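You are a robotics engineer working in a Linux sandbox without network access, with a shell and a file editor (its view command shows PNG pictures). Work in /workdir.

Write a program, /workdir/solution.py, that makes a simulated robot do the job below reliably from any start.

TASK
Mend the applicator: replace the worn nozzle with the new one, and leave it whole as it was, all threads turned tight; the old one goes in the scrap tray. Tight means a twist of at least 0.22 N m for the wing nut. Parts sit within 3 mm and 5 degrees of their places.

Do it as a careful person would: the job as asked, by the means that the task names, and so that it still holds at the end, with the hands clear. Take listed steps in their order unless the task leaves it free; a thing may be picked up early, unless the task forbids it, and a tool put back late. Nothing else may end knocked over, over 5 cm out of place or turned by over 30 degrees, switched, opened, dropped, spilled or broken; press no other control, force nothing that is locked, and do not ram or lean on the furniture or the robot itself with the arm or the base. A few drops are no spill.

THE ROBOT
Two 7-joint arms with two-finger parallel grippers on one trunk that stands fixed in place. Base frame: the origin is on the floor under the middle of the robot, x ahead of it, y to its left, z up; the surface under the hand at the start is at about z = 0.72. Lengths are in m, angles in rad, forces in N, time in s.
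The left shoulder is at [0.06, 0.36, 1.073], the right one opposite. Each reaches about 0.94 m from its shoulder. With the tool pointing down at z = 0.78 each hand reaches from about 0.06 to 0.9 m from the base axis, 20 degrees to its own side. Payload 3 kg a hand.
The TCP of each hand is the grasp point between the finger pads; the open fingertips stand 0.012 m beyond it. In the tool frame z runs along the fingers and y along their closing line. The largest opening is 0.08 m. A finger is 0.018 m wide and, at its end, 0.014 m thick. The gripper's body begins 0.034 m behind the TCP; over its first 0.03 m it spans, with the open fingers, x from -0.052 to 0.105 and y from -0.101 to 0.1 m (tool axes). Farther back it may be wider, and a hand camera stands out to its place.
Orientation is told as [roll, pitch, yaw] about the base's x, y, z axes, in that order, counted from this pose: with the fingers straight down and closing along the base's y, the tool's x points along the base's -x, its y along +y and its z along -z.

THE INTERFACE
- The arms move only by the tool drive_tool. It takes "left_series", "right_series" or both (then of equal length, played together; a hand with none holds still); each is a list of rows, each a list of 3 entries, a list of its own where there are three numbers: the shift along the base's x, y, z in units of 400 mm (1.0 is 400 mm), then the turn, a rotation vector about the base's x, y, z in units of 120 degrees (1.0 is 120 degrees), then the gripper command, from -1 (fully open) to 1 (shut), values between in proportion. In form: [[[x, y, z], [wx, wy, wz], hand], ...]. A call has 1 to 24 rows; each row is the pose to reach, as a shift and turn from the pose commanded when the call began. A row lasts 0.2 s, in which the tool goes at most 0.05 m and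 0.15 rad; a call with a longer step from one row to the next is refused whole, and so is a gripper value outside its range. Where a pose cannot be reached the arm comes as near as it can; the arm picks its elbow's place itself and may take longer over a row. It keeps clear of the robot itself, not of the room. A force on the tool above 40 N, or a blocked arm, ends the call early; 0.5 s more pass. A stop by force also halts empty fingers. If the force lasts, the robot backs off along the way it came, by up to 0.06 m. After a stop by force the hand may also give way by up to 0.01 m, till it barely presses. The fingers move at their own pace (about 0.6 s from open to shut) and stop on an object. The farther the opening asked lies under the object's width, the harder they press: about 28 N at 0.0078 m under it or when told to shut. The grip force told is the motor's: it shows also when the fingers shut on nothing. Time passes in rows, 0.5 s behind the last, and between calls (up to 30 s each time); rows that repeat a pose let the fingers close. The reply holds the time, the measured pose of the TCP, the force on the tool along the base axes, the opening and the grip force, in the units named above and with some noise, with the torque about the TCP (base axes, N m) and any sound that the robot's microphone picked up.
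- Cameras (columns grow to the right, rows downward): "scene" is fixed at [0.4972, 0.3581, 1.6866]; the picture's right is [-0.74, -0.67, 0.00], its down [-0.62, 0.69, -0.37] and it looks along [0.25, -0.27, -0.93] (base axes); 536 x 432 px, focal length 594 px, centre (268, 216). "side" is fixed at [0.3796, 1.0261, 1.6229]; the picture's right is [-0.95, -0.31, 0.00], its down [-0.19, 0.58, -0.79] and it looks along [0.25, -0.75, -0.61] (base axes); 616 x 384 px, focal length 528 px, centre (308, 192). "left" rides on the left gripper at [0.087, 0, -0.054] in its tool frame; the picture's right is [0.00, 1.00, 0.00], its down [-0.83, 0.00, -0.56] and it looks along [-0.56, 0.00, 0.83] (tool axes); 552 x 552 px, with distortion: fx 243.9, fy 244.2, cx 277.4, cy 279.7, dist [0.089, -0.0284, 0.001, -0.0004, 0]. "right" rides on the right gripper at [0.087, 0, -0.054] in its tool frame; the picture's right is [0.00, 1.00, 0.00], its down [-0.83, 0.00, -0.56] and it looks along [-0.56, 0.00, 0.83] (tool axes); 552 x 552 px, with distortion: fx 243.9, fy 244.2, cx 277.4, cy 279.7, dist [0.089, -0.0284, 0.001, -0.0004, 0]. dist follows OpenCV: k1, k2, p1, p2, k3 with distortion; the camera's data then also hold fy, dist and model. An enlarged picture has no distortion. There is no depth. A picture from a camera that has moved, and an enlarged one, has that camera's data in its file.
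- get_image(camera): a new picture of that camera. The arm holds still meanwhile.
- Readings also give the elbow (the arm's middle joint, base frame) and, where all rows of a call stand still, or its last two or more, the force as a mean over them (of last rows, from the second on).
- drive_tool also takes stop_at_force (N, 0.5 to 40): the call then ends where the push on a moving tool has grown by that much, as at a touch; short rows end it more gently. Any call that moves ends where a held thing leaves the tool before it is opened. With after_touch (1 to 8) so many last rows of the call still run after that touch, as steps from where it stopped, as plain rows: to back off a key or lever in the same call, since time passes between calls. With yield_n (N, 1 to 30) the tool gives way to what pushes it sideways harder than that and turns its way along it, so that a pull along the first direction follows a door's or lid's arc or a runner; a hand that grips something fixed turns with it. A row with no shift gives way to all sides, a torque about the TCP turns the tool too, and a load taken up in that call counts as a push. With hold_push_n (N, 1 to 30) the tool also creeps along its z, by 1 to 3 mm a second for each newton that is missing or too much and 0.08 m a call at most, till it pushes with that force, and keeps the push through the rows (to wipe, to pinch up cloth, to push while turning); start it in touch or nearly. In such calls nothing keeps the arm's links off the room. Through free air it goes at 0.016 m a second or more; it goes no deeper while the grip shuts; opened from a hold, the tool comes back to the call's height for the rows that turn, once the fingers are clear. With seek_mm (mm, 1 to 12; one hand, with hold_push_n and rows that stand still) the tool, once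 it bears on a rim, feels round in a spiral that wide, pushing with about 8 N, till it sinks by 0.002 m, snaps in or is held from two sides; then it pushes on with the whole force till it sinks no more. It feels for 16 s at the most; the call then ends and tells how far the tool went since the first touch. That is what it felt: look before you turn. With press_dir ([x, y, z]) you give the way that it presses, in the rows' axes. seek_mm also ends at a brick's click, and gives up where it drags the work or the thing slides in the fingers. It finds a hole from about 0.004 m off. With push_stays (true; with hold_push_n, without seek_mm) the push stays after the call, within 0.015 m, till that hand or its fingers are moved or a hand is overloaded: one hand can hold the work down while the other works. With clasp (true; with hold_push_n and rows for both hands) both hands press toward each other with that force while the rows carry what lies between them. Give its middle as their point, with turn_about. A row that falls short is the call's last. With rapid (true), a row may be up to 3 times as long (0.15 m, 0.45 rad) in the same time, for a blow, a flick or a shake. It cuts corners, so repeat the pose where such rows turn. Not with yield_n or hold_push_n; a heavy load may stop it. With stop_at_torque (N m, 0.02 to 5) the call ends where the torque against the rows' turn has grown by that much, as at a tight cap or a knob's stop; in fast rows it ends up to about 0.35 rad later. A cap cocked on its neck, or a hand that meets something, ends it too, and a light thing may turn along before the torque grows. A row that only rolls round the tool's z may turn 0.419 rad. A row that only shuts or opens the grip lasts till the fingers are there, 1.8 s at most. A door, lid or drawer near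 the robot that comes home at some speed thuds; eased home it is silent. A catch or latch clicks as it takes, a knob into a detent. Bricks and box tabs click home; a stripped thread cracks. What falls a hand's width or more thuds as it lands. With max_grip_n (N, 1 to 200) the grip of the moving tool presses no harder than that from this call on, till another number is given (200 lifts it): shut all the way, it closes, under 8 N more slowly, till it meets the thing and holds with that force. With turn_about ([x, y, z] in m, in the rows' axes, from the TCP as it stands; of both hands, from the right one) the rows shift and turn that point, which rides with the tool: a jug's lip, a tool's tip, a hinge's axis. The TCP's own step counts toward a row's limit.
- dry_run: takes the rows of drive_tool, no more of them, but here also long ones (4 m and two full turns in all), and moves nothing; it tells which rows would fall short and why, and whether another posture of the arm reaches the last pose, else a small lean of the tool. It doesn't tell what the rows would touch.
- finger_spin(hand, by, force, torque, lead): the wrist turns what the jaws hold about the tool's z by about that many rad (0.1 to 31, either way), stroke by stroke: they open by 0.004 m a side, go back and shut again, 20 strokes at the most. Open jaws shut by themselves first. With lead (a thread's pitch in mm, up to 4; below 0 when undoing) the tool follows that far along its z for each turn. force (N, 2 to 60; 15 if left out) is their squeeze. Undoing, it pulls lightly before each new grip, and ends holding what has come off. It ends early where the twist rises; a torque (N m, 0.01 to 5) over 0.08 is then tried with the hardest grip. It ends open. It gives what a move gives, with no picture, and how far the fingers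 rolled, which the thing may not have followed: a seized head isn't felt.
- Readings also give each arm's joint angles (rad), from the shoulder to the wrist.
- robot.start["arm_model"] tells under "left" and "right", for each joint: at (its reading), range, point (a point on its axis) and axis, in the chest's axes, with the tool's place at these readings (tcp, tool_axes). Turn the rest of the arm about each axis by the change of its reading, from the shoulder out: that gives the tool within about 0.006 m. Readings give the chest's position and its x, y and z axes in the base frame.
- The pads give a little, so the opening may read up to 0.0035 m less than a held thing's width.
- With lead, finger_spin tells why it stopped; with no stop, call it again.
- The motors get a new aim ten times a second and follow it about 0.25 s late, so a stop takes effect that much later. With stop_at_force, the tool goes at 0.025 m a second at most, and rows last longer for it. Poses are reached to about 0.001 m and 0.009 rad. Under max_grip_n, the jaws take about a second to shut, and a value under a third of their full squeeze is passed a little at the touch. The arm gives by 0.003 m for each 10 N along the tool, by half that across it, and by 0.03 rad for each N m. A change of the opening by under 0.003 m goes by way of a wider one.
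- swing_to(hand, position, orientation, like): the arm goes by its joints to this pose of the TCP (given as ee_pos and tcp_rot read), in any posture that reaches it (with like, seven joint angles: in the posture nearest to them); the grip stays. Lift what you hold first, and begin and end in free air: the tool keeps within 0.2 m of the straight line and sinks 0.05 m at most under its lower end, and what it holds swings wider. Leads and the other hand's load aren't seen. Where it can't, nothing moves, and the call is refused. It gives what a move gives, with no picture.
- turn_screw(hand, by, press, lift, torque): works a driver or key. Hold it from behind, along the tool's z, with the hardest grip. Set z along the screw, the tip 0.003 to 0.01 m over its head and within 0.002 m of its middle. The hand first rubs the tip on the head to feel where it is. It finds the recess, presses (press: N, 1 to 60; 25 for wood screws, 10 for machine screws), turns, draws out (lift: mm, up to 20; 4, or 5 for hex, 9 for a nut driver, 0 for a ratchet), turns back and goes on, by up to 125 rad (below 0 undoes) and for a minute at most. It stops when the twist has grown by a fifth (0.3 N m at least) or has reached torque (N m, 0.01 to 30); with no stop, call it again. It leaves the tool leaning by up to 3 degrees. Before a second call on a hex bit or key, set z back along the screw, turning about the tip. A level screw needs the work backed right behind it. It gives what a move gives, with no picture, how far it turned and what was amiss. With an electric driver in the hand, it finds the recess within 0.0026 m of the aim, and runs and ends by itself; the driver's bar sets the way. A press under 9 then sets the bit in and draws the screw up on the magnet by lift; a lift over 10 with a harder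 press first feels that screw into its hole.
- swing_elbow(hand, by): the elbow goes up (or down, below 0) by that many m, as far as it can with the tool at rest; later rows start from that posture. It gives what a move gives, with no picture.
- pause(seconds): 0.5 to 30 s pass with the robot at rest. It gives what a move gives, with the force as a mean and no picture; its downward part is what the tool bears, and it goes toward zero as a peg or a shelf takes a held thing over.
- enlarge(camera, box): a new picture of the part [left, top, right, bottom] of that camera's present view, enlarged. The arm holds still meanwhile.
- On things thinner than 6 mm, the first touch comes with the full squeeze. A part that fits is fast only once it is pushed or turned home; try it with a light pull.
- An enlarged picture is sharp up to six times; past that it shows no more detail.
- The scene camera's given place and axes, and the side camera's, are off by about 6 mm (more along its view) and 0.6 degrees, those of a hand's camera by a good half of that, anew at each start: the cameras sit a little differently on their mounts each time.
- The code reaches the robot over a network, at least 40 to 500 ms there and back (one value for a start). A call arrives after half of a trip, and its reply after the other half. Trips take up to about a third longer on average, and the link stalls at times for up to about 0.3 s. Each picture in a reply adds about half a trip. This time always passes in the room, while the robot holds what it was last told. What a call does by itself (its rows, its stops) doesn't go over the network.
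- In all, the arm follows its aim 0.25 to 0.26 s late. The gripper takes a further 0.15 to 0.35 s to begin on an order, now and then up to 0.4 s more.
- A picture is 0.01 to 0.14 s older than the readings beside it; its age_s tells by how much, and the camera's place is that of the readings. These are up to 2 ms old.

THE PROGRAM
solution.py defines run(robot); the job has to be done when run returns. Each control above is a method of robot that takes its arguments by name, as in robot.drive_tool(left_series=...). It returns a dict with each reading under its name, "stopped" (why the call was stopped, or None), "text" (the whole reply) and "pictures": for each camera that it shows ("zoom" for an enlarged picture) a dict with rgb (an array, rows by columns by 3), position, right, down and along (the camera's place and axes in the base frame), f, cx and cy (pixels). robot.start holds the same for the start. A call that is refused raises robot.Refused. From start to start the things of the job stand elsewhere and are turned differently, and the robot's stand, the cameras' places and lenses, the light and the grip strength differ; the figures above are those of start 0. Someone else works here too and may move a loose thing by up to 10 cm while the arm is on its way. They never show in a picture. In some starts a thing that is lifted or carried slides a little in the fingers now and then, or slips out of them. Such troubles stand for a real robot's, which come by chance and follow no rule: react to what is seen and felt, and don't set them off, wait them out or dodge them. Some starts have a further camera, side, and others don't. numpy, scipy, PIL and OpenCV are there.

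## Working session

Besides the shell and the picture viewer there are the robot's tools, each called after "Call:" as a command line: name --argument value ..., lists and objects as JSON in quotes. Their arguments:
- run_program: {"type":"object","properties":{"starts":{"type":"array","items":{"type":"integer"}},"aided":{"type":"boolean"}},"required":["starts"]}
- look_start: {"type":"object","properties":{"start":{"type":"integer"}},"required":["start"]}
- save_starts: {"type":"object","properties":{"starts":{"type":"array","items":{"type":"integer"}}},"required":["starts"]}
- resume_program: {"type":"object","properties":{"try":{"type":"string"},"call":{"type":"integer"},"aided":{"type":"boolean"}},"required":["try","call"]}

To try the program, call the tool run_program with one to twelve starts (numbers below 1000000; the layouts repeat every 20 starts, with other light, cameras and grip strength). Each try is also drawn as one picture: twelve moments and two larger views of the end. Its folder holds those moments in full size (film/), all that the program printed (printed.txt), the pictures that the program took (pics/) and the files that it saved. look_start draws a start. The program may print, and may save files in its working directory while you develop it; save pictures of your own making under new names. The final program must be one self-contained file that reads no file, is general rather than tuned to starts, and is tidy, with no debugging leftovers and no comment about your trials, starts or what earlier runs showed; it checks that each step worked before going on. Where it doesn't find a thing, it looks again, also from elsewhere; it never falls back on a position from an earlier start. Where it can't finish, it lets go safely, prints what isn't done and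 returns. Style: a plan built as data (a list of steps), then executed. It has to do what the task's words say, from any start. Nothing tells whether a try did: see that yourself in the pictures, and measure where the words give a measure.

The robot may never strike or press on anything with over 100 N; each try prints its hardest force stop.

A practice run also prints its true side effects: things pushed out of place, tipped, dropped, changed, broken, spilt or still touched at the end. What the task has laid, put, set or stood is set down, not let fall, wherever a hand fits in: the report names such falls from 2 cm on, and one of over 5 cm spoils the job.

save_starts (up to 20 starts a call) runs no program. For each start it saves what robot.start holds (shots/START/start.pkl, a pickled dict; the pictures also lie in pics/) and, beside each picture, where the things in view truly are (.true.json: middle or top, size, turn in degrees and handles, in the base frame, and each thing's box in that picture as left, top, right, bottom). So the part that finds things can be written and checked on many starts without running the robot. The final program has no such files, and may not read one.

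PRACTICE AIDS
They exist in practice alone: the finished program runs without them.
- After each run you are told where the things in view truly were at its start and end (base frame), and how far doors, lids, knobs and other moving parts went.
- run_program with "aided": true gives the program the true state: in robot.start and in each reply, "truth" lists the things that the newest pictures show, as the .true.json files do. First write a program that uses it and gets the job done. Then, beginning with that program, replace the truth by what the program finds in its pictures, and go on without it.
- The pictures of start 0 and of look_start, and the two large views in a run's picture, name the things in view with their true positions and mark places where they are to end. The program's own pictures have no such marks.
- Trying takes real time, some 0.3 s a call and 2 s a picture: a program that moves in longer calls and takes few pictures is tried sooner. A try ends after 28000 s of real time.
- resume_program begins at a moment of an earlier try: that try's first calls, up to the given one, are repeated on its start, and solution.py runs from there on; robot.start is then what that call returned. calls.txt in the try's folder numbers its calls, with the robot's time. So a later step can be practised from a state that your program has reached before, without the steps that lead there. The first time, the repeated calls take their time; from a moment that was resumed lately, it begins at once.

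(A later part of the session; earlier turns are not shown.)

View /workdir/runs/044_start86/film.png

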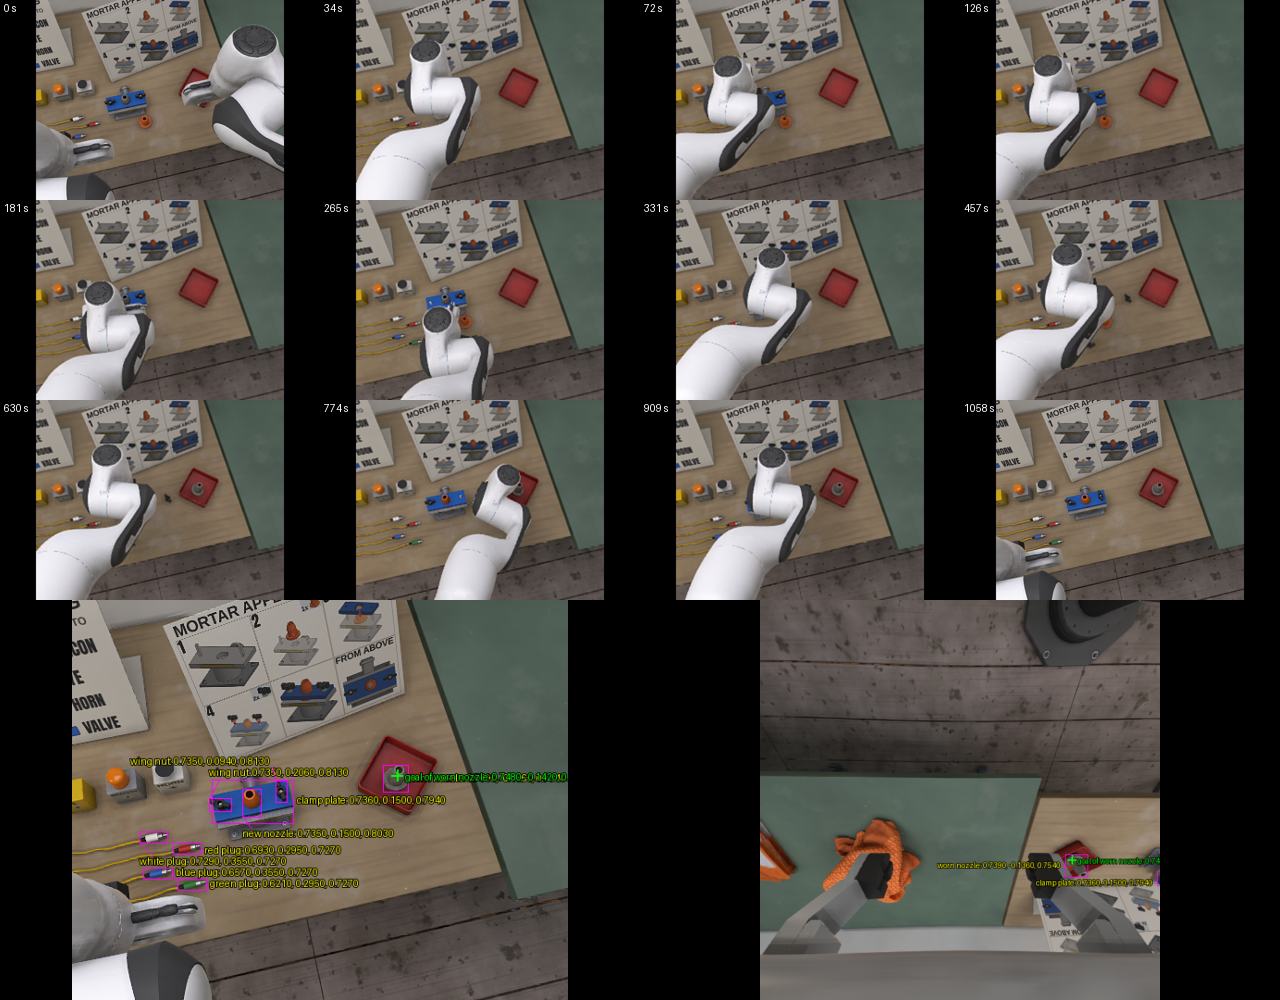

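View /workdir/runs/044_start88/film.png

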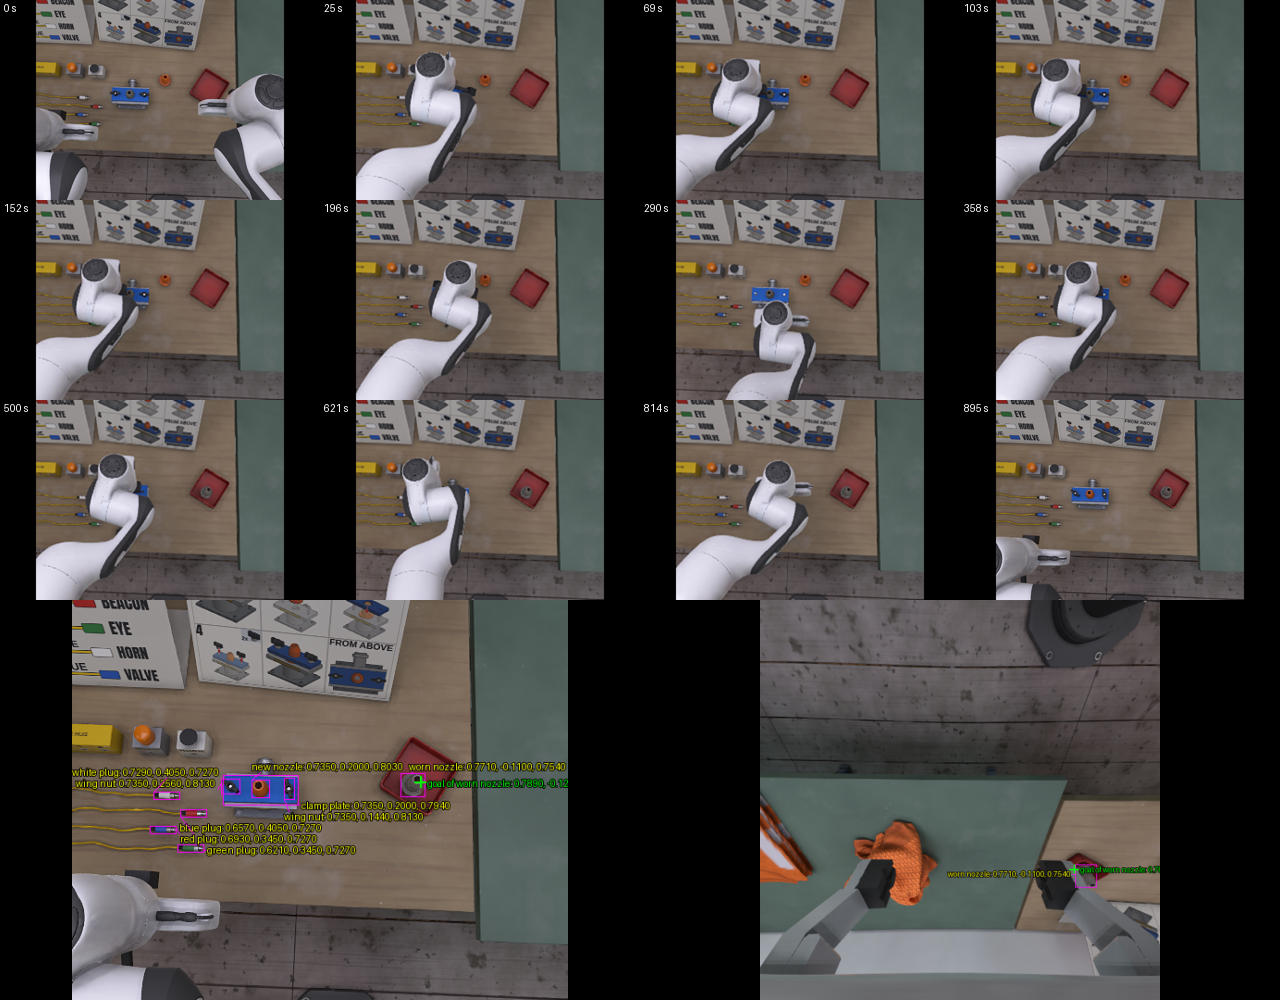

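Call:
run_program --starts '[90,111,92,93,94,95,97,98,5012,70413]' --aided false

```text
start 90: the program ran to its end; ended at 790 s after 371 calls; force stops 0; side effects: none; picture: runs/045_start90/film.png
truly, at the start (base frame, m): new nozzle middle [0.77, 0.322, 0.75], turned -6.0 degrees; clamp plate middle [0.735, 0.2, 0.794], turned -90.0 degrees; wing nut middle [0.735, 0.256, 0.813], turned -90.0 degrees; wing nut middle [0.735, 0.144, 0.813], turned -90.0 degrees; worn nozzle middle [0.735, 0.2, 0.803], turned -90.0 degrees; scrap top [0.752, -0.095, 0.724], turned -83.0 degrees; scrap tray middle [0.752, -0.095, 0.735], turned -83.0 degrees; green plug middle [0.621, 0.345, 0.727], turned 1.0 degrees; blue plug middle [0.657, 0.405, 0.727], turned 1.0 degrees; red plug middle [0.693, 0.345, 0.727], turned 1.0 degrees
truly, at the end (base frame, m): new nozzle middle [0.735, 0.199, 0.803], turned -72.0 degrees; clamp plate middle [0.735, 0.199, 0.794], turned -90.0 degrees; wing nut middle [0.735, 0.256, 0.813], turned 58.0 degrees; wing nut middle [0.735, 0.144, 0.813], turned 22.0 degrees; worn nozzle middle [0.742, -0.089, 0.754], turned -90.0 degrees; scrap top [0.752, -0.095, 0.724], turned -83.0 degrees; green plug middle [0.621, 0.345, 0.727], turned 1.0 degrees; blue plug middle [0.657, 0.405, 0.727], turned 1.0 degrees; red plug middle [0.693, 0.345, 0.727], turned 1.0 degrees; white plug middle [0.729, 0.405, 0.727], turned 1.0 degrees
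done: move the right arm out of the way
done: survey the bench
done: find room for the parts
done: unscrew the left nut and put it aside
done: unscrew the right nut and put it aside
done: put the clamp plate aside
done: put the worn nozzle in the scrap tray
done: fit the new nozzle
done: fit the clamp plate
done: start the left nut on its stud
done: run the left nut down
done: start the right nut on its stud
done: run the right nut down
the right nut is tight: it bore 0.69 N m (0.22 asked)
done: tighten the right nut
the left nut is tight: it bore 0.66 N m (0.22 asked)
done: tighten the left nut
the right nut is tight: it bore 0.75 N m (0.22 asked)
done: try the right nut again
the clamp plate sits 1.1 mm from its place and leans 0.2 degrees
the new nozzle sits 1.0 mm from its place and leans 0.0 degrees
the left nut sits 1.2 mm from its place and leans 0.0 degrees
the right nut sits 1.1 mm from its place and leans 0.0 degrees
done: inspect the applicator
done: look into the scrap tray

start 111: the program ran to its end; ended at 781 s after 359 calls; force stops 0; side effects: none; picture: runs/045_start111/film.png
truly, at the start (base frame, m): new nozzle middle [0.821, 0.103, 0.75], turned -131.0 degrees; clamp plate middle [0.735, 0.15, 0.794], turned -90.0 degrees; wing nut middle [0.735, 0.206, 0.813], turned -90.0 degrees; wing nut middle [0.735, 0.094, 0.813], turned -90.0 degrees; worn nozzle middle [0.735, 0.15, 0.803], turned -90.0 degrees; scrap top [0.663, 0.023, 0.724], turned 62.0 degrees; blue plug middle [0.657, 0.355, 0.727], turned 1.0 degrees; green plug middle [0.621, 0.295, 0.727], turned 1.0 degrees; red plug middle [0.693, 0.295, 0.727], turned 1.0 degrees; scrap tray middle [0.663, 0.023, 0.735], turned 62.0 degrees; white plug middle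 [0.729, 0.355, 0.727], turned 1.0 degrees
truly, at the end (base frame, m): new nozzle middle [0.735, 0.15, 0.803], turned 21.0 degrees; clamp plate middle [0.736, 0.151, 0.794], turned -91.0 degrees; wing nut middle [0.735, 0.206, 0.813], turned 50.0 degrees; wing nut middle [0.735, 0.094, 0.813], turned 9.0 degrees; worn nozzle middle [0.665, 0.023, 0.754], turned -45.0 degrees; scrap top [0.663, 0.023, 0.724], turned 62.0 degrees; green plug middle [0.621, 0.295, 0.727], turned 1.0 degrees; blue plug middle [0.657, 0.355, 0.727], turned 1.0 degrees; red plug middle [0.693, 0.295, 0.727], turned 1.0 degrees; white plug middle [0.729, 0.355, 0.727], turned 1.0 degrees; scrap tray middle [0.663, 0.023, 0.735], turned 62.0 degrees
done: move the right arm out of the way
done: survey the bench
done: find room for the parts
done: unscrew the left nut and put it aside
done: unscrew the right nut and put it aside
done: put the clamp plate aside
done: put the worn nozzle in the scrap tray
done: fit the new nozzle
done: fit the clamp plate
done: start the left nut on its stud
done: run the left nut down
done: start the right nut on its stud
done: run the right nut down
the right nut is tight: it bore 0.86 N m (0.22 asked)
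done: tighten the right nut
the left nut is tight: it bore 0.78 N m (0.22 asked)
done: tighten the left nut
the right nut is tight: it bore 1.02 N m (0.22 asked)
done: try the right nut again
the clamp plate sits 0.8 mm from its place and leans 0.1 degrees
the new nozzle sits 0.3 mm from its place and leans 0.0 degrees
the left nut sits 1.2 mm from its place and leans 0.0 degrees
the right nut sits 0.6 mm from its place and leans 0.0 degrees
done: inspect the applicator
done: look into the scrap tray

start 92: the program ran to its end; ended at 963 s after 423 calls; force stops 0; side effects: none; picture: runs/045_start92/film.png
truly, at the start (base frame, m): new nozzle middle [0.609, 0.123, 0.75], turned 159.0 degrees; clamp plate middle [0.735, 0.2, 0.794], turned -90.0 degrees; wing nut middle [0.735, 0.256, 0.813], turned -90.0 degrees; wing nut middle [0.735, 0.144, 0.813], turned -90.0 degrees; worn nozzle middle [0.735, 0.2, 0.803], turned -90.0 degrees; scrap top [0.67, -0.148, 0.724], turned -94.0 degrees; green plug middle [0.621, 0.345, 0.727], turned 1.0 degrees; blue plug middle [0.657, 0.405, 0.727], turned 1.0 degrees; red plug middle [0.693, 0.345, 0.727], turned 1.0 degrees; white plug middle [0.729, 0.405, 0.727], turned 1.0 degrees; scrap tray middle [0.67, -0.148, 0.735], turned -94.0 degrees
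truly, at the end (base frame, m): new nozzle middle [0.735, 0.199, 0.803], turned 43.0 degrees; clamp plate middle [0.734, 0.2, 0.794], turned -90.0 degrees; wing nut middle [0.735, 0.256, 0.813], turned 51.0 degrees; wing nut middle [0.735, 0.144, 0.813], turned 24.0 degrees; worn nozzle middle [0.671, -0.149, 0.754], turned -90.0 degrees; scrap top [0.67, -0.148, 0.724], turned -94.0 degrees; green plug middle [0.621, 0.345, 0.727], turned 1.0 degrees; blue plug middle [0.657, 0.405, 0.727], turned 1.0 degrees; red plug middle [0.693, 0.345, 0.727], turned 1.0 degrees; white plug middle [0.729, 0.405, 0.727], turned 1.0 degrees
done: move the right arm out of the way
done: survey the bench
done: find room for the parts
done: unscrew the left nut and put it aside
done: unscrew the right nut and put it aside
done: put the clamp plate aside
done: put the worn nozzle in the scrap tray
fit the new nozzle: a move was stopped (stopped in row 17 (left hand): the held thing left the tool; the commanded pose is now the measured one)
the new nozzle slipped out of the fingers
done: fit the new nozzle
done: fit the clamp plate
done: start the left nut on its stud
done: run the left nut down
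done: start the right nut on its stud
done: run the right nut down
the right nut is tight: it bore 0.76 N m (0.22 asked)
done: tighten the right nut
the left nut is tight: it bore 0.69 N m (0.22 asked)
done: tighten the left nut
the right nut is tight: it bore 0.82 N m (0.22 asked)
done: try the right nut again
the clamp plate sits 1.0 mm from its place and leans 0.2 degrees
the new nozzle sits 0.9 mm from its place and leans 0.0 degrees
the left nut sits 0.9 mm from its place and leans 0.0 degrees
the right nut sits 0.9 mm from its place and leans 0.0 degrees
done: inspect the applicator
done: look into the scrap tray

start 93: the program ran to its end; ended at 803 s after 370 calls; force stops 0; side effects: none; picture: runs/045_start93/film.png
truly, at the start (base frame, m): new nozzle middle [0.863, 0.159, 0.75], turned -174.0 degrees; clamp plate middle [0.735, 0.15, 0.794], turned -90.0 degrees; wing nut middle [0.735, 0.206, 0.813], turned -90.0 degrees; wing nut middle [0.735, 0.094, 0.813], turned -90.0 degrees; worn nozzle middle [0.735, 0.15, 0.803], turned -90.0 degrees; scrap top [0.67, -0.078, 0.724], turned -10.0 degrees; scrap tray middle [0.67, -0.078, 0.735], turned -10.0 degrees; green plug middle [0.621, 0.295, 0.727], turned 1.0 degrees; blue plug middle [0.657, 0.355, 0.727], turned 1.0 degrees; red plug middle [0.693, 0.295, 0.727], turned 1.0 degrees
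truly, at the end (base frame, m): new nozzle middle [0.735, 0.15, 0.803], turned -43.0 degrees; clamp plate middle [0.735, 0.15, 0.794], turned -89.0 degrees; wing nut middle [0.735, 0.206, 0.813], turned 50.0 degrees; wing nut middle [0.735, 0.094, 0.813], turned 22.0 degrees; worn nozzle middle [0.672, -0.078, 0.754], turned -75.0 degrees; scrap top [0.67, -0.078, 0.724], turned -10.0 degrees; green plug middle [0.621, 0.295, 0.727], turned 1.0 degrees; blue plug middle [0.657, 0.355, 0.727], turned 1.0 degrees; red plug middle [0.693, 0.295, 0.727], turned 1.0 degrees; white plug middle [0.729, 0.355, 0.727], turned 1.0 degrees
done: move the right arm out of the way
done: survey the bench
done: find room for the parts
done: unscrew the left nut and put it aside
done: unscrew the right nut and put it aside
done: put the clamp plate aside
done: put the worn nozzle in the scrap tray
done: fit the new nozzle
done: fit the clamp plate
done: start the left nut on its stud
done: run the left nut down
done: start the right nut on its stud
done: run the right nut down
the right nut is tight: it bore 0.67 N m (0.22 asked)
done: tighten the right nut
the left nut is tight: it bore 0.66 N m (0.22 asked)
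done: tighten the left nut
the right nut is tight: it bore 0.81 N m (0.22 asked)
done: try the right nut again
the clamp plate sits 0.2 mm from its place and leans 0.2 degrees
the new nozzle sits 0.4 mm from its place and leans 0.0 degrees
the left nut sits 1.1 mm from its place and leans 0.0 degrees
the right nut sits 0.8 mm from its place and leans 0.0 degrees
done: inspect the applicator
done: look into the scrap tray

start 94: the program ran to its end; ended at 795 s after 379 calls; force stops 0; side effects: none; picture: runs/045_start94/film.png
truly, at the start (base frame, m): new nozzle middle [0.631, -0.008, 0.75], turned -44.0 degrees; clamp plate middle [0.735, 0.2, 0.794], turned -90.0 degrees; wing nut middle [0.735, 0.256, 0.813], turned -90.0 degrees; wing nut middle [0.735, 0.144, 0.813], turned -90.0 degrees; worn nozzle middle [0.735, 0.2, 0.803], turned -90.0 degrees; scrap top [0.822, -0.072, 0.724], turned -78.0 degrees; green plug middle [0.621, 0.345, 0.727], turned 1.0 degrees; blue plug middle [0.657, 0.405, 0.727], turned 1.0 degrees; red plug middle [0.693, 0.345, 0.727], turned 1.0 degrees; scrap tray middle [0.822, -0.072, 0.735], turned -78.0 degrees; white plug middle [0.729, 0.405, 0.727], turned 1.0 degrees
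truly, at the end (base frame, m): new nozzle middle [0.735, 0.201, 0.803], turned -51.0 degrees; clamp plate middle [0.735, 0.201, 0.794], turned -90.0 degrees; wing nut middle [0.735, 0.256, 0.813], turned -134.0 degrees; wing nut middle [0.735, 0.144, 0.813], turned 24.0 degrees; worn nozzle middle [0.804, -0.06, 0.754], turned -75.0 degrees; scrap top [0.822, -0.072, 0.724], turned -78.0 degrees; green plug middle [0.621, 0.345, 0.727], turned 1.0 degrees; blue plug middle [0.657, 0.405, 0.727], turned 1.0 degrees; red plug middle [0.693, 0.345, 0.727], turned 1.0 degrees; white plug middle [0.729, 0.405, 0.727], turned 1.0 degrees
done: move the right arm out of the way
done: survey the bench
done: find room for the parts
done: unscrew the left nut and put it aside
done: unscrew the right nut and put it aside
done: put the clamp plate aside
done: put the worn nozzle in the scrap tray
done: fit the new nozzle
done: fit the clamp plate
done: start the left nut on its stud
done: run the left nut down
done: start the right nut on its stud
done: run the right nut down
the right nut is tight: it bore 0.73 N m (0.22 asked)
done: tighten the right nut
the left nut is tight: it bore 0.66 N m (0.22 asked)
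done: tighten the left nut
the right nut is tight: it bore 0.76 N m (0.22 asked)
done: try the right nut again
the clamp plate sits 0.9 mm from its place and leans 0.1 degrees
the new nozzle sits 0.9 mm from its place and leans 0.0 degrees
the left nut sits 0.6 mm from its place and leans 0.0 degrees
the right nut sits 0.6 mm from its place and leans 0.0 degrees
done: inspect the applicator
done: look into the scrap tray

start 95: the program ran to its end; ended at 724 s after 355 calls; force stops 0; side effects: none; picture: runs/045_start95/film.png
truly, at the start (base frame, m): new nozzle middle [0.668, 0.155, 0.75], turned 8.0 degrees; clamp plate middle [0.735, 0.15, 0.794], turned -90.0 degrees; wing nut middle [0.735, 0.206, 0.813], turned -90.0 degrees; wing nut middle [0.735, 0.094, 0.813], turned -90.0 degrees; worn nozzle middle [0.735, 0.15, 0.803], turned -90.0 degrees; scrap top [0.677, -0.004, 0.724], turned 116.0 degrees; green plug middle [0.621, 0.295, 0.727], turned 1.0 degrees; blue plug middle [0.657, 0.355, 0.727], turned 1.0 degrees; red plug middle [0.693, 0.295, 0.727], turned 1.0 degrees; white plug middle [0.729, 0.355, 0.727], turned 1.0 degrees; scrap tray middle [0.677, -0.004, 0.735], turned 116.0 degrees
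truly, at the end (base frame, m): new nozzle middle [0.735, 0.15, 0.803], turned -33.0 degrees; clamp plate middle [0.735, 0.149, 0.794], turned -90.0 degrees; wing nut middle [0.735, 0.206, 0.813], turned 59.0 degrees; wing nut middle [0.735, 0.094, 0.813], turned 16.0 degrees; worn nozzle middle [0.677, -0.005, 0.754], turned -105.0 degrees; scrap top [0.677, -0.004, 0.724], turned 116.0 degrees; green plug middle [0.621, 0.295, 0.727], turned 1.0 degrees; blue plug middle [0.657, 0.355, 0.727], turned 1.0 degrees; red plug middle [0.693, 0.295, 0.727], turned 1.0 degrees; white plug middle [0.729, 0.355, 0.727], turned 1.0 degrees
done: move the right arm out of the way
done: survey the bench
done: find room for the parts
done: unscrew the left nut and put it aside
done: unscrew the right nut and put it aside
done: put the clamp plate aside
done: put the worn nozzle in the scrap tray
done: fit the new nozzle
done: fit the clamp plate
done: start the left nut on its stud
done: run the left nut down
done: start the right nut on its stud
done: run the right nut down
the right nut is tight: it bore 0.66 N m (0.22 asked)
done: tighten the right nut
the left nut is tight: it bore 0.72 N m (0.22 asked)
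done: tighten the left nut
the right nut is tight: it bore 0.99 N m (0.22 asked)
done: try the right nut again
the clamp plate sits 1.1 mm from its place and leans 0.1 degrees
the new nozzle sits 0.9 mm from its place and leans 0.0 degrees
the left nut sits 0.9 mm from its place and leans 0.0 degrees
the right nut sits 1.5 mm from its place and leans 0.0 degrees
done: inspect the applicator
done: look into the scrap tray

start 97: the program ran to its end; ended at 785 s after 358 calls; force stops 0; side effects: none; picture: runs/045_start97/film.png
truly, at the start (base frame, m): new nozzle middle [0.611, 0.075, 0.75], turned -125.0 degrees; clamp plate middle [0.735, 0.2, 0.794], turned -90.0 degrees; wing nut middle [0.735, 0.256, 0.813], turned -90.0 degrees; wing nut middle [0.735, 0.144, 0.813], turned -90.0 degrees; worn nozzle middle [0.735, 0.2, 0.803], turned -90.0 degrees; scrap top [0.715, -0.156, 0.724], turned -90.0 degrees; green plug middle [0.621, 0.345, 0.727], turned 1.0 degrees; scrap tray middle [0.715, -0.156, 0.735], turned -90.0 degrees; blue plug middle [0.657, 0.405, 0.727], turned 1.0 degrees; red plug middle [0.693, 0.345, 0.727], turned 1.0 degrees; white plug middle [0.729, 0.405, 0.727], turned 1.0 degrees
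truly, at the end (base frame, m): new nozzle middle [0.735, 0.2, 0.803], turned -145.0 degrees; clamp plate middle [0.735, 0.201, 0.794], turned -90.0 degrees; wing nut middle [0.735, 0.256, 0.813], turned 46.0 degrees; wing nut middle [0.735, 0.144, 0.813], turned 17.0 degrees; worn nozzle middle [0.715, -0.157, 0.754], turned -90.0 degrees; scrap top [0.715, -0.156, 0.724], turned -90.0 degrees; blue plug middle [0.657, 0.405, 0.727], turned 1.0 degrees; red plug middle [0.693, 0.345, 0.727], turned 1.0 degrees; white plug middle [0.729, 0.405, 0.727], turned 1.0 degrees
done: move the right arm out of the way
done: survey the bench
done: find room for the parts
done: unscrew the left nut and put it aside
done: unscrew the right nut and put it aside
done: put the clamp plate aside
done: put the worn nozzle in the scrap tray
done: fit the new nozzle
done: fit the clamp plate
done: start the left nut on its stud
done: run the left nut down
done: start the right nut on its stud
done: run the right nut down
the right nut is tight: it bore 0.82 N m (0.22 asked)
done: tighten the right nut
the left nut is tight: it bore 0.78 N m (0.22 asked)
done: tighten the left nut
the right nut is tight: it bore 0.96 N m (0.22 asked)
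done: try the right nut again
the clamp plate sits 0.8 mm from its place and leans 0.0 degrees
the new nozzle sits 0.4 mm from its place and leans 0.0 degrees
the left nut sits 1.6 mm from its place and leans 0.0 degrees
the right nut sits 0.6 mm from its place and leans 0.0 degrees
done: inspect the applicator
done: look into the scrap tray

start 98: the program ran to its end; ended at 786 s after 375 calls; force stops 0; side effects: none; picture: runs/045_start98/film.png
truly, at the start (base frame, m): new nozzle middle [0.594, -0.059, 0.75], turned -165.0 degrees; clamp plate middle [0.735, 0.2, 0.794], turned -90.0 degrees; wing nut middle [0.735, 0.256, 0.813], turned -90.0 degrees; wing nut middle [0.735, 0.144, 0.813], turned -90.0 degrees; worn nozzle middle [0.735, 0.2, 0.803], turned -90.0 degrees; scrap top [0.745, -0.109, 0.724], turned -80.0 degrees; scrap tray middle [0.745, -0.109, 0.735], turned -80.0 degrees; green plug middle [0.621, 0.345, 0.727], turned 1.0 degrees; blue plug middle [0.657, 0.405, 0.727], turned 1.0 degrees; red plug middle [0.693, 0.345, 0.727], turned 1.0 degrees; white plug middle [0.729, 0.405, 0.727], turned 1.0 degrees
truly, at the end (base frame, m): new nozzle middle [0.736, 0.199, 0.803], turned -169.0 degrees; clamp plate middle [0.735, 0.199, 0.794], turned -90.0 degrees; wing nut middle [0.735, 0.256, 0.813], turned 46.0 degrees; wing nut middle [0.735, 0.144, 0.813], turned 25.0 degrees; worn nozzle middle [0.745, -0.11, 0.754], turned -75.0 degrees; scrap top [0.745, -0.109, 0.724], turned -80.0 degrees; green plug middle [0.621, 0.345, 0.727], turned 1.0 degrees; blue plug middle [0.657, 0.405, 0.727], turned 1.0 degrees; red plug middle [0.693, 0.345, 0.727], turned 1.0 degrees; white plug middle [0.729,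 0.405, 0.727], turned 1.0 degrees
done: move the right arm out of the way
done: survey the bench
done: find room for the parts
done: unscrew the left nut and put it aside
done: unscrew the right nut and put it aside
done: put the clamp plate aside
done: put the worn nozzle in the scrap tray
done: fit the new nozzle
done: fit the clamp plate
done: start the left nut on its stud
done: run the left nut down
done: start the right nut on its stud
done: run the right nut down
the right nut is tight: it bore 0.73 N m (0.22 asked)
done: tighten the right nut
the left nut is tight: it bore 0.81 N m (0.22 asked)
done: tighten the left nut
the right nut is tight: it bore 0.76 N m (0.22 asked)
done: try the right nut again
the clamp plate sits 1.3 mm from its place and leans 0.2 degrees
the new nozzle sits 1.1 mm from its place and leans 0.0 degrees
the left nut sits 0.8 mm from its place and leans 0.0 degrees
the right nut sits 0.8 mm from its place and leans 0.0 degrees
done: inspect the applicator
done: look into the scrap tray

start 5012: the program ran to its end; ended at 959 s after 425 calls; force stops 0; side effects: none; picture: runs/045_start5012/film.png
truly, at the start (base frame, m): new nozzle middle [0.609, 0.123, 0.75], turned 159.0 degrees; clamp plate middle [0.735, 0.2, 0.794], turned -90.0 degrees; wing nut middle [0.735, 0.256, 0.813], turned -90.0 degrees; wing nut middle [0.735, 0.144, 0.813], turned -90.0 degrees; worn nozzle middle [0.735, 0.2, 0.803], turned -90.0 degrees; scrap top [0.67, -0.148, 0.724], turned -94.0 degrees; green plug middle [0.621, 0.345, 0.727], turned 1.0 degrees; blue plug middle [0.657, 0.405, 0.727], turned 1.0 degrees; red plug middle [0.693, 0.345, 0.727], turned 1.0 degrees; white plug middle [0.729, 0.405, 0.727],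 turned 1.0 degrees; scrap tray middle [0.67, -0.148, 0.735], turned -94.0 degrees
truly, at the end (base frame, m): new nozzle middle [0.735, 0.2, 0.803], turned 134.0 degrees; clamp plate middle [0.735, 0.201, 0.794], turned -91.0 degrees; wing nut middle [0.735, 0.256, 0.813], turned 62.0 degrees; wing nut middle [0.735, 0.144, 0.813], turned 14.0 degrees; worn nozzle middle [0.67, -0.148, 0.754], turned -90.0 degrees; scrap top [0.67, -0.148, 0.724], turned -94.0 degrees; green plug middle [0.621, 0.345, 0.727], turned 1.0 degrees; blue plug middle [0.657, 0.405, 0.727], turned 1.0 degrees; red plug middle [0.693, 0.345, 0.727], turned 1.0 degrees; white plug middle [0.729, 0.405, 0.727], turned 1.0 degrees
done: move the right arm out of the way
done: survey the bench
done: find room for the parts
done: unscrew the left nut and put it aside
done: unscrew the right nut and put it aside
done: put the clamp plate aside
done: put the worn nozzle in the scrap tray
done: fit the new nozzle
done: fit the clamp plate
start the left nut on its stud: a move was stopped (stopped in row 9 (left hand): the held thing left the tool; the commanded pose is now the measured one)
the left nut slipped out of the fingers
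done: start the left nut on its stud
done: run the left nut down
done: start the right nut on its stud
done: run the right nut down
the right nut is tight: it bore 0.71 N m (0.22 asked)
done: tighten the right nut
the left nut is tight: it bore 0.70 N m (0.22 asked)
done: tighten the left nut
the right nut is tight: it bore 0.79 N m (0.22 asked)
done: try the right nut again
the clamp plate sits 1.0 mm from its place and leans 0.4 degrees
the new nozzle sits 0.7 mm from its place and leans 0.0 degrees
the left nut sits 0.8 mm from its place and leans 0.0 degrees
the right nut sits 0.5 mm from its place and leans 0.0 degrees
done: inspect the applicator
done: look into the scrap tray

start 70413: the program ran to its end; ended at 848 s after 387 calls; force stops 0; side effects: none; picture: runs/045_start70413/film.png
truly, at the start (base frame, m): new nozzle middle [0.863, 0.159, 0.75], turned -174.0 degrees; clamp plate middle [0.735, 0.15, 0.794], turned -90.0 degrees; wing nut middle [0.735, 0.206, 0.813], turned -90.0 degrees; wing nut middle [0.735, 0.094, 0.813], turned -90.0 degrees; worn nozzle middle [0.735, 0.15, 0.803], turned -90.0 degrees; scrap top [0.67, -0.078, 0.724], turned -10.0 degrees; green plug middle [0.621, 0.295, 0.727], turned 1.0 degrees; blue plug middle [0.657, 0.355, 0.727], turned 1.0 degrees; scrap tray middle [0.67, -0.078, 0.735], turned -10.0 degrees; red plug middle [0.693, 0.295, 0.727], turned 1.0 degrees; white plug middle [0.729, 0.355, 0.727], turned 1.0 degrees
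truly, at the end (base frame, m): new nozzle middle [0.735, 0.149, 0.803], turned -68.0 degrees; clamp plate middle [0.736, 0.149, 0.794], turned -90.0 degrees; wing nut middle [0.735, 0.206, 0.813], turned 54.0 degrees; wing nut middle [0.735, 0.094, 0.813], turned 14.0 degrees; worn nozzle middle [0.673, -0.079, 0.754], turned -75.0 degrees; scrap top [0.67, -0.078, 0.724], turned -10.0 degrees; green plug middle [0.621, 0.295, 0.727], turned 1.0 degrees; blue plug middle [0.657, 0.355, 0.727], turned 1.0 degrees; red plug middle [0.693, 0.295, 0.727], turned 1.0 degrees; white plug middle [0.729, 0.355, 0.727], turned 1.0 degrees
done: move the right arm out of the way
done: survey the bench
done: find room for the parts
done: unscrew the left nut and put it aside
done: unscrew the right nut and put it aside
done: put the clamp plate aside
done: put the worn nozzle in the scrap tray
done: fit the new nozzle
done: fit the clamp plate
done: start the left nut on its stud
done: run the left nut down
done: start the right nut on its stud
done: run the right nut down
the right nut is tight: it bore 0.72 N m (0.22 asked)
done: tighten the right nut
the left nut is tight: it bore 0.79 N m (0.22 asked)
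done: tighten the left nut
the right nut is tight: it bore 0.85 N m (0.22 asked)
done: try the right nut again
the clamp plate sits 1.3 mm from its place and leans 0.3 degrees
the new nozzle sits 1.0 mm from its place and leans 0.0 degrees
the left nut sits 0.7 mm from its place and leans 0.0 degrees
the right nut sits 1.1 mm from its place and leans 0.0 degrees
done: inspect the applicator
done: look into the scrap tray
```

```bash
cd /workdir && cmp solution.py fallback_v4.py && echo same; grep -H "slip\|slid\|NOT DONE\|: the\|: a move" runs/04[45]_*/printed.txt | cut -c1-150; echo; cat t21.py; echo ------; cat tv.py; echo ------; ls runs/045_start92/pics | head -8; ls runs/045_start92/pics | wc -l; cat runs/045_start92/pics/$(ls runs/045_start92/pics | grep json | tail -1); echo; tail -22 runs/045_start92/calls.txt | cut -c1-160
```

```text
same
runs/044_start86/printed.txt:unscrew the left nut and put it aside: a move was stopped (stopped in row 11 (left hand): the held thing left the tool; t
runs/044_start86/printed.txt:the left nut slipped out of the fingers
runs/044_start86/printed.txt:put the clamp plate aside: the clamp plate slipped out of the fingers
runs/044_start88/printed.txt:put the clamp plate aside: the clamp plate slipped out of the fingers
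runs/044_start88/printed.txt:put the clamp plate aside: the clamp plate slipped out of the fingers
runs/045_start5012/printed.txt:start the left nut on its stud: a move was stopped (stopped in row 9 (left hand): the held thing left the tool; the com
runs/045_start5012/printed.txt:the left nut slipped out of the fingers
runs/045_start92/printed.txt:fit the new nozzle: a move was stopped (stopped in row 17 (left hand): the held thing left the tool; the commanded pose i
runs/045_start92/printed.txt:the new nozzle slipped out of the fingers

exec(open('tv.py').read())
ims=[]
for run in sorted(glob.glob('runs/%s_start*'%sys.argv[1])):
    j=jload(sorted(glob.glob(run+'/state*.pkl'))[1]); b=j.bench; w=j.wood
    m=mapim(b.painted(b.ground,j.obstacles())[15:130,40:220],k=2); cv2.putText(m,run[-3:],(4,14),0,0.5,(255,255,255),1); ims.append(m)
    print(run[5:],np.round(w),f'b-r {np.log(w[2]/w[0]):.2f}',f'level {j.level:.4f}',np.round(j.applicator[:2,3],4),[re.search(r'\(([\d.]+),',l).group(1) for l in open(run+'/log.txt') if 'sightings' in l],open(run+'/printed.txt').read()[:80])
mosaic(ims,4,'view/a.png')
------
import pickle,glob,sys,time,re
exec(''.join(open(f).read() for f in sorted(glob.glob('src/[a-y]_*.py'))))
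def told_mount(s):
    d=pickle.load(open(f'shots/{s}/start.pkl','rb')); r=d['left_tcp_rot']
    return inv(pose(d['left_ee_pos'],r[2],r[1],r[0]))@camera_frame(d['pictures']['left'])
def load(f,corr=np.eye(4)):
    p,l,t=pickle.load(open(f,'rb')); s=int(re.search(r'start(\d+)',f).group(1))
    return View(p,told_mount(s),corr,l['left_grip_width']),t
def overlay(v,cols=('blue','orange','red','black','grey')):
    im=np.clip(v.sharp*[1.25,1.05,0.8],0,255)*0.55
    C={'blue':(0,120,255),'orange':(255,255,0),'red':(255,0,255),'black':(0,255,0),'grey':(0,255,255)}
    for c in cols: m=v.mask(c); im[m]=im[m]*0.6+0.6*np.array(C[c])
    im[v.blind]=im[v.blind]*1.2+[40,0,0]
    return np.clip(im,0,255).astype(np.uint8)[:,:,::-1]
def mosaic(ims,cols,out):
    ims=list(ims)
    while len(ims)%cols: ims.append(np.zeros_like(ims[0]))
    cv2.imwrite(out,np.vstack([np.hstack(ims[i:i+cols]) for i in range(0,len(ims),cols)]))
def mapim(h,level=0.72,k=2):
    g=np.clip((h-level)/0.15,0,1); im=cv2.applyColorMap((g*255).astype(np.uint8),cv2.COLORMAP_TURBO); im[g==0]=(90,120,150)
    return cv2.resize(im,None,fx=k,fy=k,interpolation=cv2.INTER_NEAREST)
def vload(f):
    d=pickle.load(open(f+'.pkl','rb')); p=dict(d['pic']); p['rgb']=cv2.imread(f+'.jpg')[:,:,::-1].copy()
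    v=View(p,d['mount'],d['corr'],d['opening'],wood_of(f.rsplit('/',1)[0]))
    if d['app'] is not None: set_steel(v,d['app'],d['parts']['clamp plate'])
    return v,d
_W={}
def wood_of(run):
    if run not in _W:
        src=run
        if not glob.glob(run+'/v003.jpg'): src=[r for r in sorted(glob.glob('runs/*_'+run.split('_')[-1])) if glob.glob(r+'/v003.jpg')][-1]
        _W[run]=(old_colour({'rgb':cv2.imread(src+'/v003.jpg')[:,:,::-1]}) if OLD else ring_colour(src))
    return _W[run]
def set_steel(v,app,plate):
    v.steel=v.draw(BODY+STUDS,app,grow=2)&~(v.draw(PLATE,plate)&(plate[2,3]>app[2,3]-0.01))
def rawim(f): return cv2.imread(f+'.jpg')
def outline(v,im,shape,frame,col):
    cv2.drawContours(im,borders(v.draw(shape,frame)),-1,col,1); return im
def crop(im,box_,k=3):
    l,t,r,b=box_; return cv2.resize(np.ascontiguousarray(im[t:b,l:r]),None,fx=k,fy=k,interpolation=cv2.INTER_NEAREST)
class FakeRobot:
    Refused=Exception
    def __init__(s,start): s.start=pickle.load(open(f'shots/{start%20}/start.pkl','rb'))
def jload(f):
    words,st,parts,bench,held,aim=pickle.load(open(f,'rb'))
    j=Job(FakeRobot(int(re.search(r'start(\d+)',f).group(1)))); st.pop('reserved',None); j.__dict__.update(st)
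    for n,fr in parts.items(): j.parts[n].frame=fr
    j.bench=Bench.__new__(Bench); j.bench.__dict__.update(bench); j.held=held and j.parts[held]; j.arm.aim=j.arm.at=Aim(*aim)
    return j

OLD=False
def old_colour(picture):
    pixels = cv2.blur(picture['rgb'].astype(np.float32), (5, 5))[::4, ::4].reshape(-1, 3) + 1
    red, green, blue = np.log(pixels).T
    lit = green > np.percentile(green, 40)
    tan = pixels[lit & between(red - green, 0.05, 0.35) & between(green - blue, 0.12, 0.5)]
    tints = np.log(tan[:, ::2] / tan[:, 1:2])
    return np.median(tan[np.linalg.norm(tints - np.median(tints, axis=0), axis=1) < 0.06], axis=0)
def ring_colour(src):
    fs=sorted(glob.glob(src+'/v*.pkl'),key=lambda f:int(re.search(r'v(\d+).pkl',f).group(1))); V=[]
    for f in fs[:3]:
        d=pickle.load(open(f,'rb')); p=dict(d['pic']); p['rgb']=cv2.imread(f[:-4]+'.jpg')[:,:,::-1].copy(); V.append(View(p,d['mount'],d['corr'],d['opening'],None))
    app=pickle.load(open(sorted(glob.glob(src+'/state*.pkl'))[1],'rb'))[1]['applicator']
    return bench_colour(V,app[:2,3])
------
000_left.json
000_left.png
000_right.json
000_right.png
000_scene.json
000_scene.png
000_side.json
000_side.png
150
{"position": [0.5956, -0.2325, 0.9219], "right": [-0.754, 0.6568, 0.0002], "down": [0.5441, 0.6246, 0.5602], "along": [0.3679, 0.4225, -0.8284], "f": 243.9, "cx": 277.4, "cy": 279.7, "fy": 244.2, "dist": [0.089, -0.0284, 0.001, -0.0004, 0], "model": "radial", "age_s": 0.04}
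402 919.2 s drive_tool
403 920.7 s drive_tool
404 921.6 s drive_tool
405 922.9 s drive_tool
406 924.4 s drive_tool
407 927.9 s drive_tool
408 928.1 s get_image
409 932.2 s drive_tool
410 932.4 s get_image
411 936.5 s drive_tool
412 936.7 s get_image
413 940.8 s drive_tool
414 941.0 s get_image
415 945.3 s drive_tool
416 945.5 s get_image
417 949.6 s drive_tool
418 949.8 s get_image
419 953.8 s drive_tool
420 954.0 s get_image
421 958.2 s drive_tool
422 958.4 s get_image
423 962.6 s drive_tool
```

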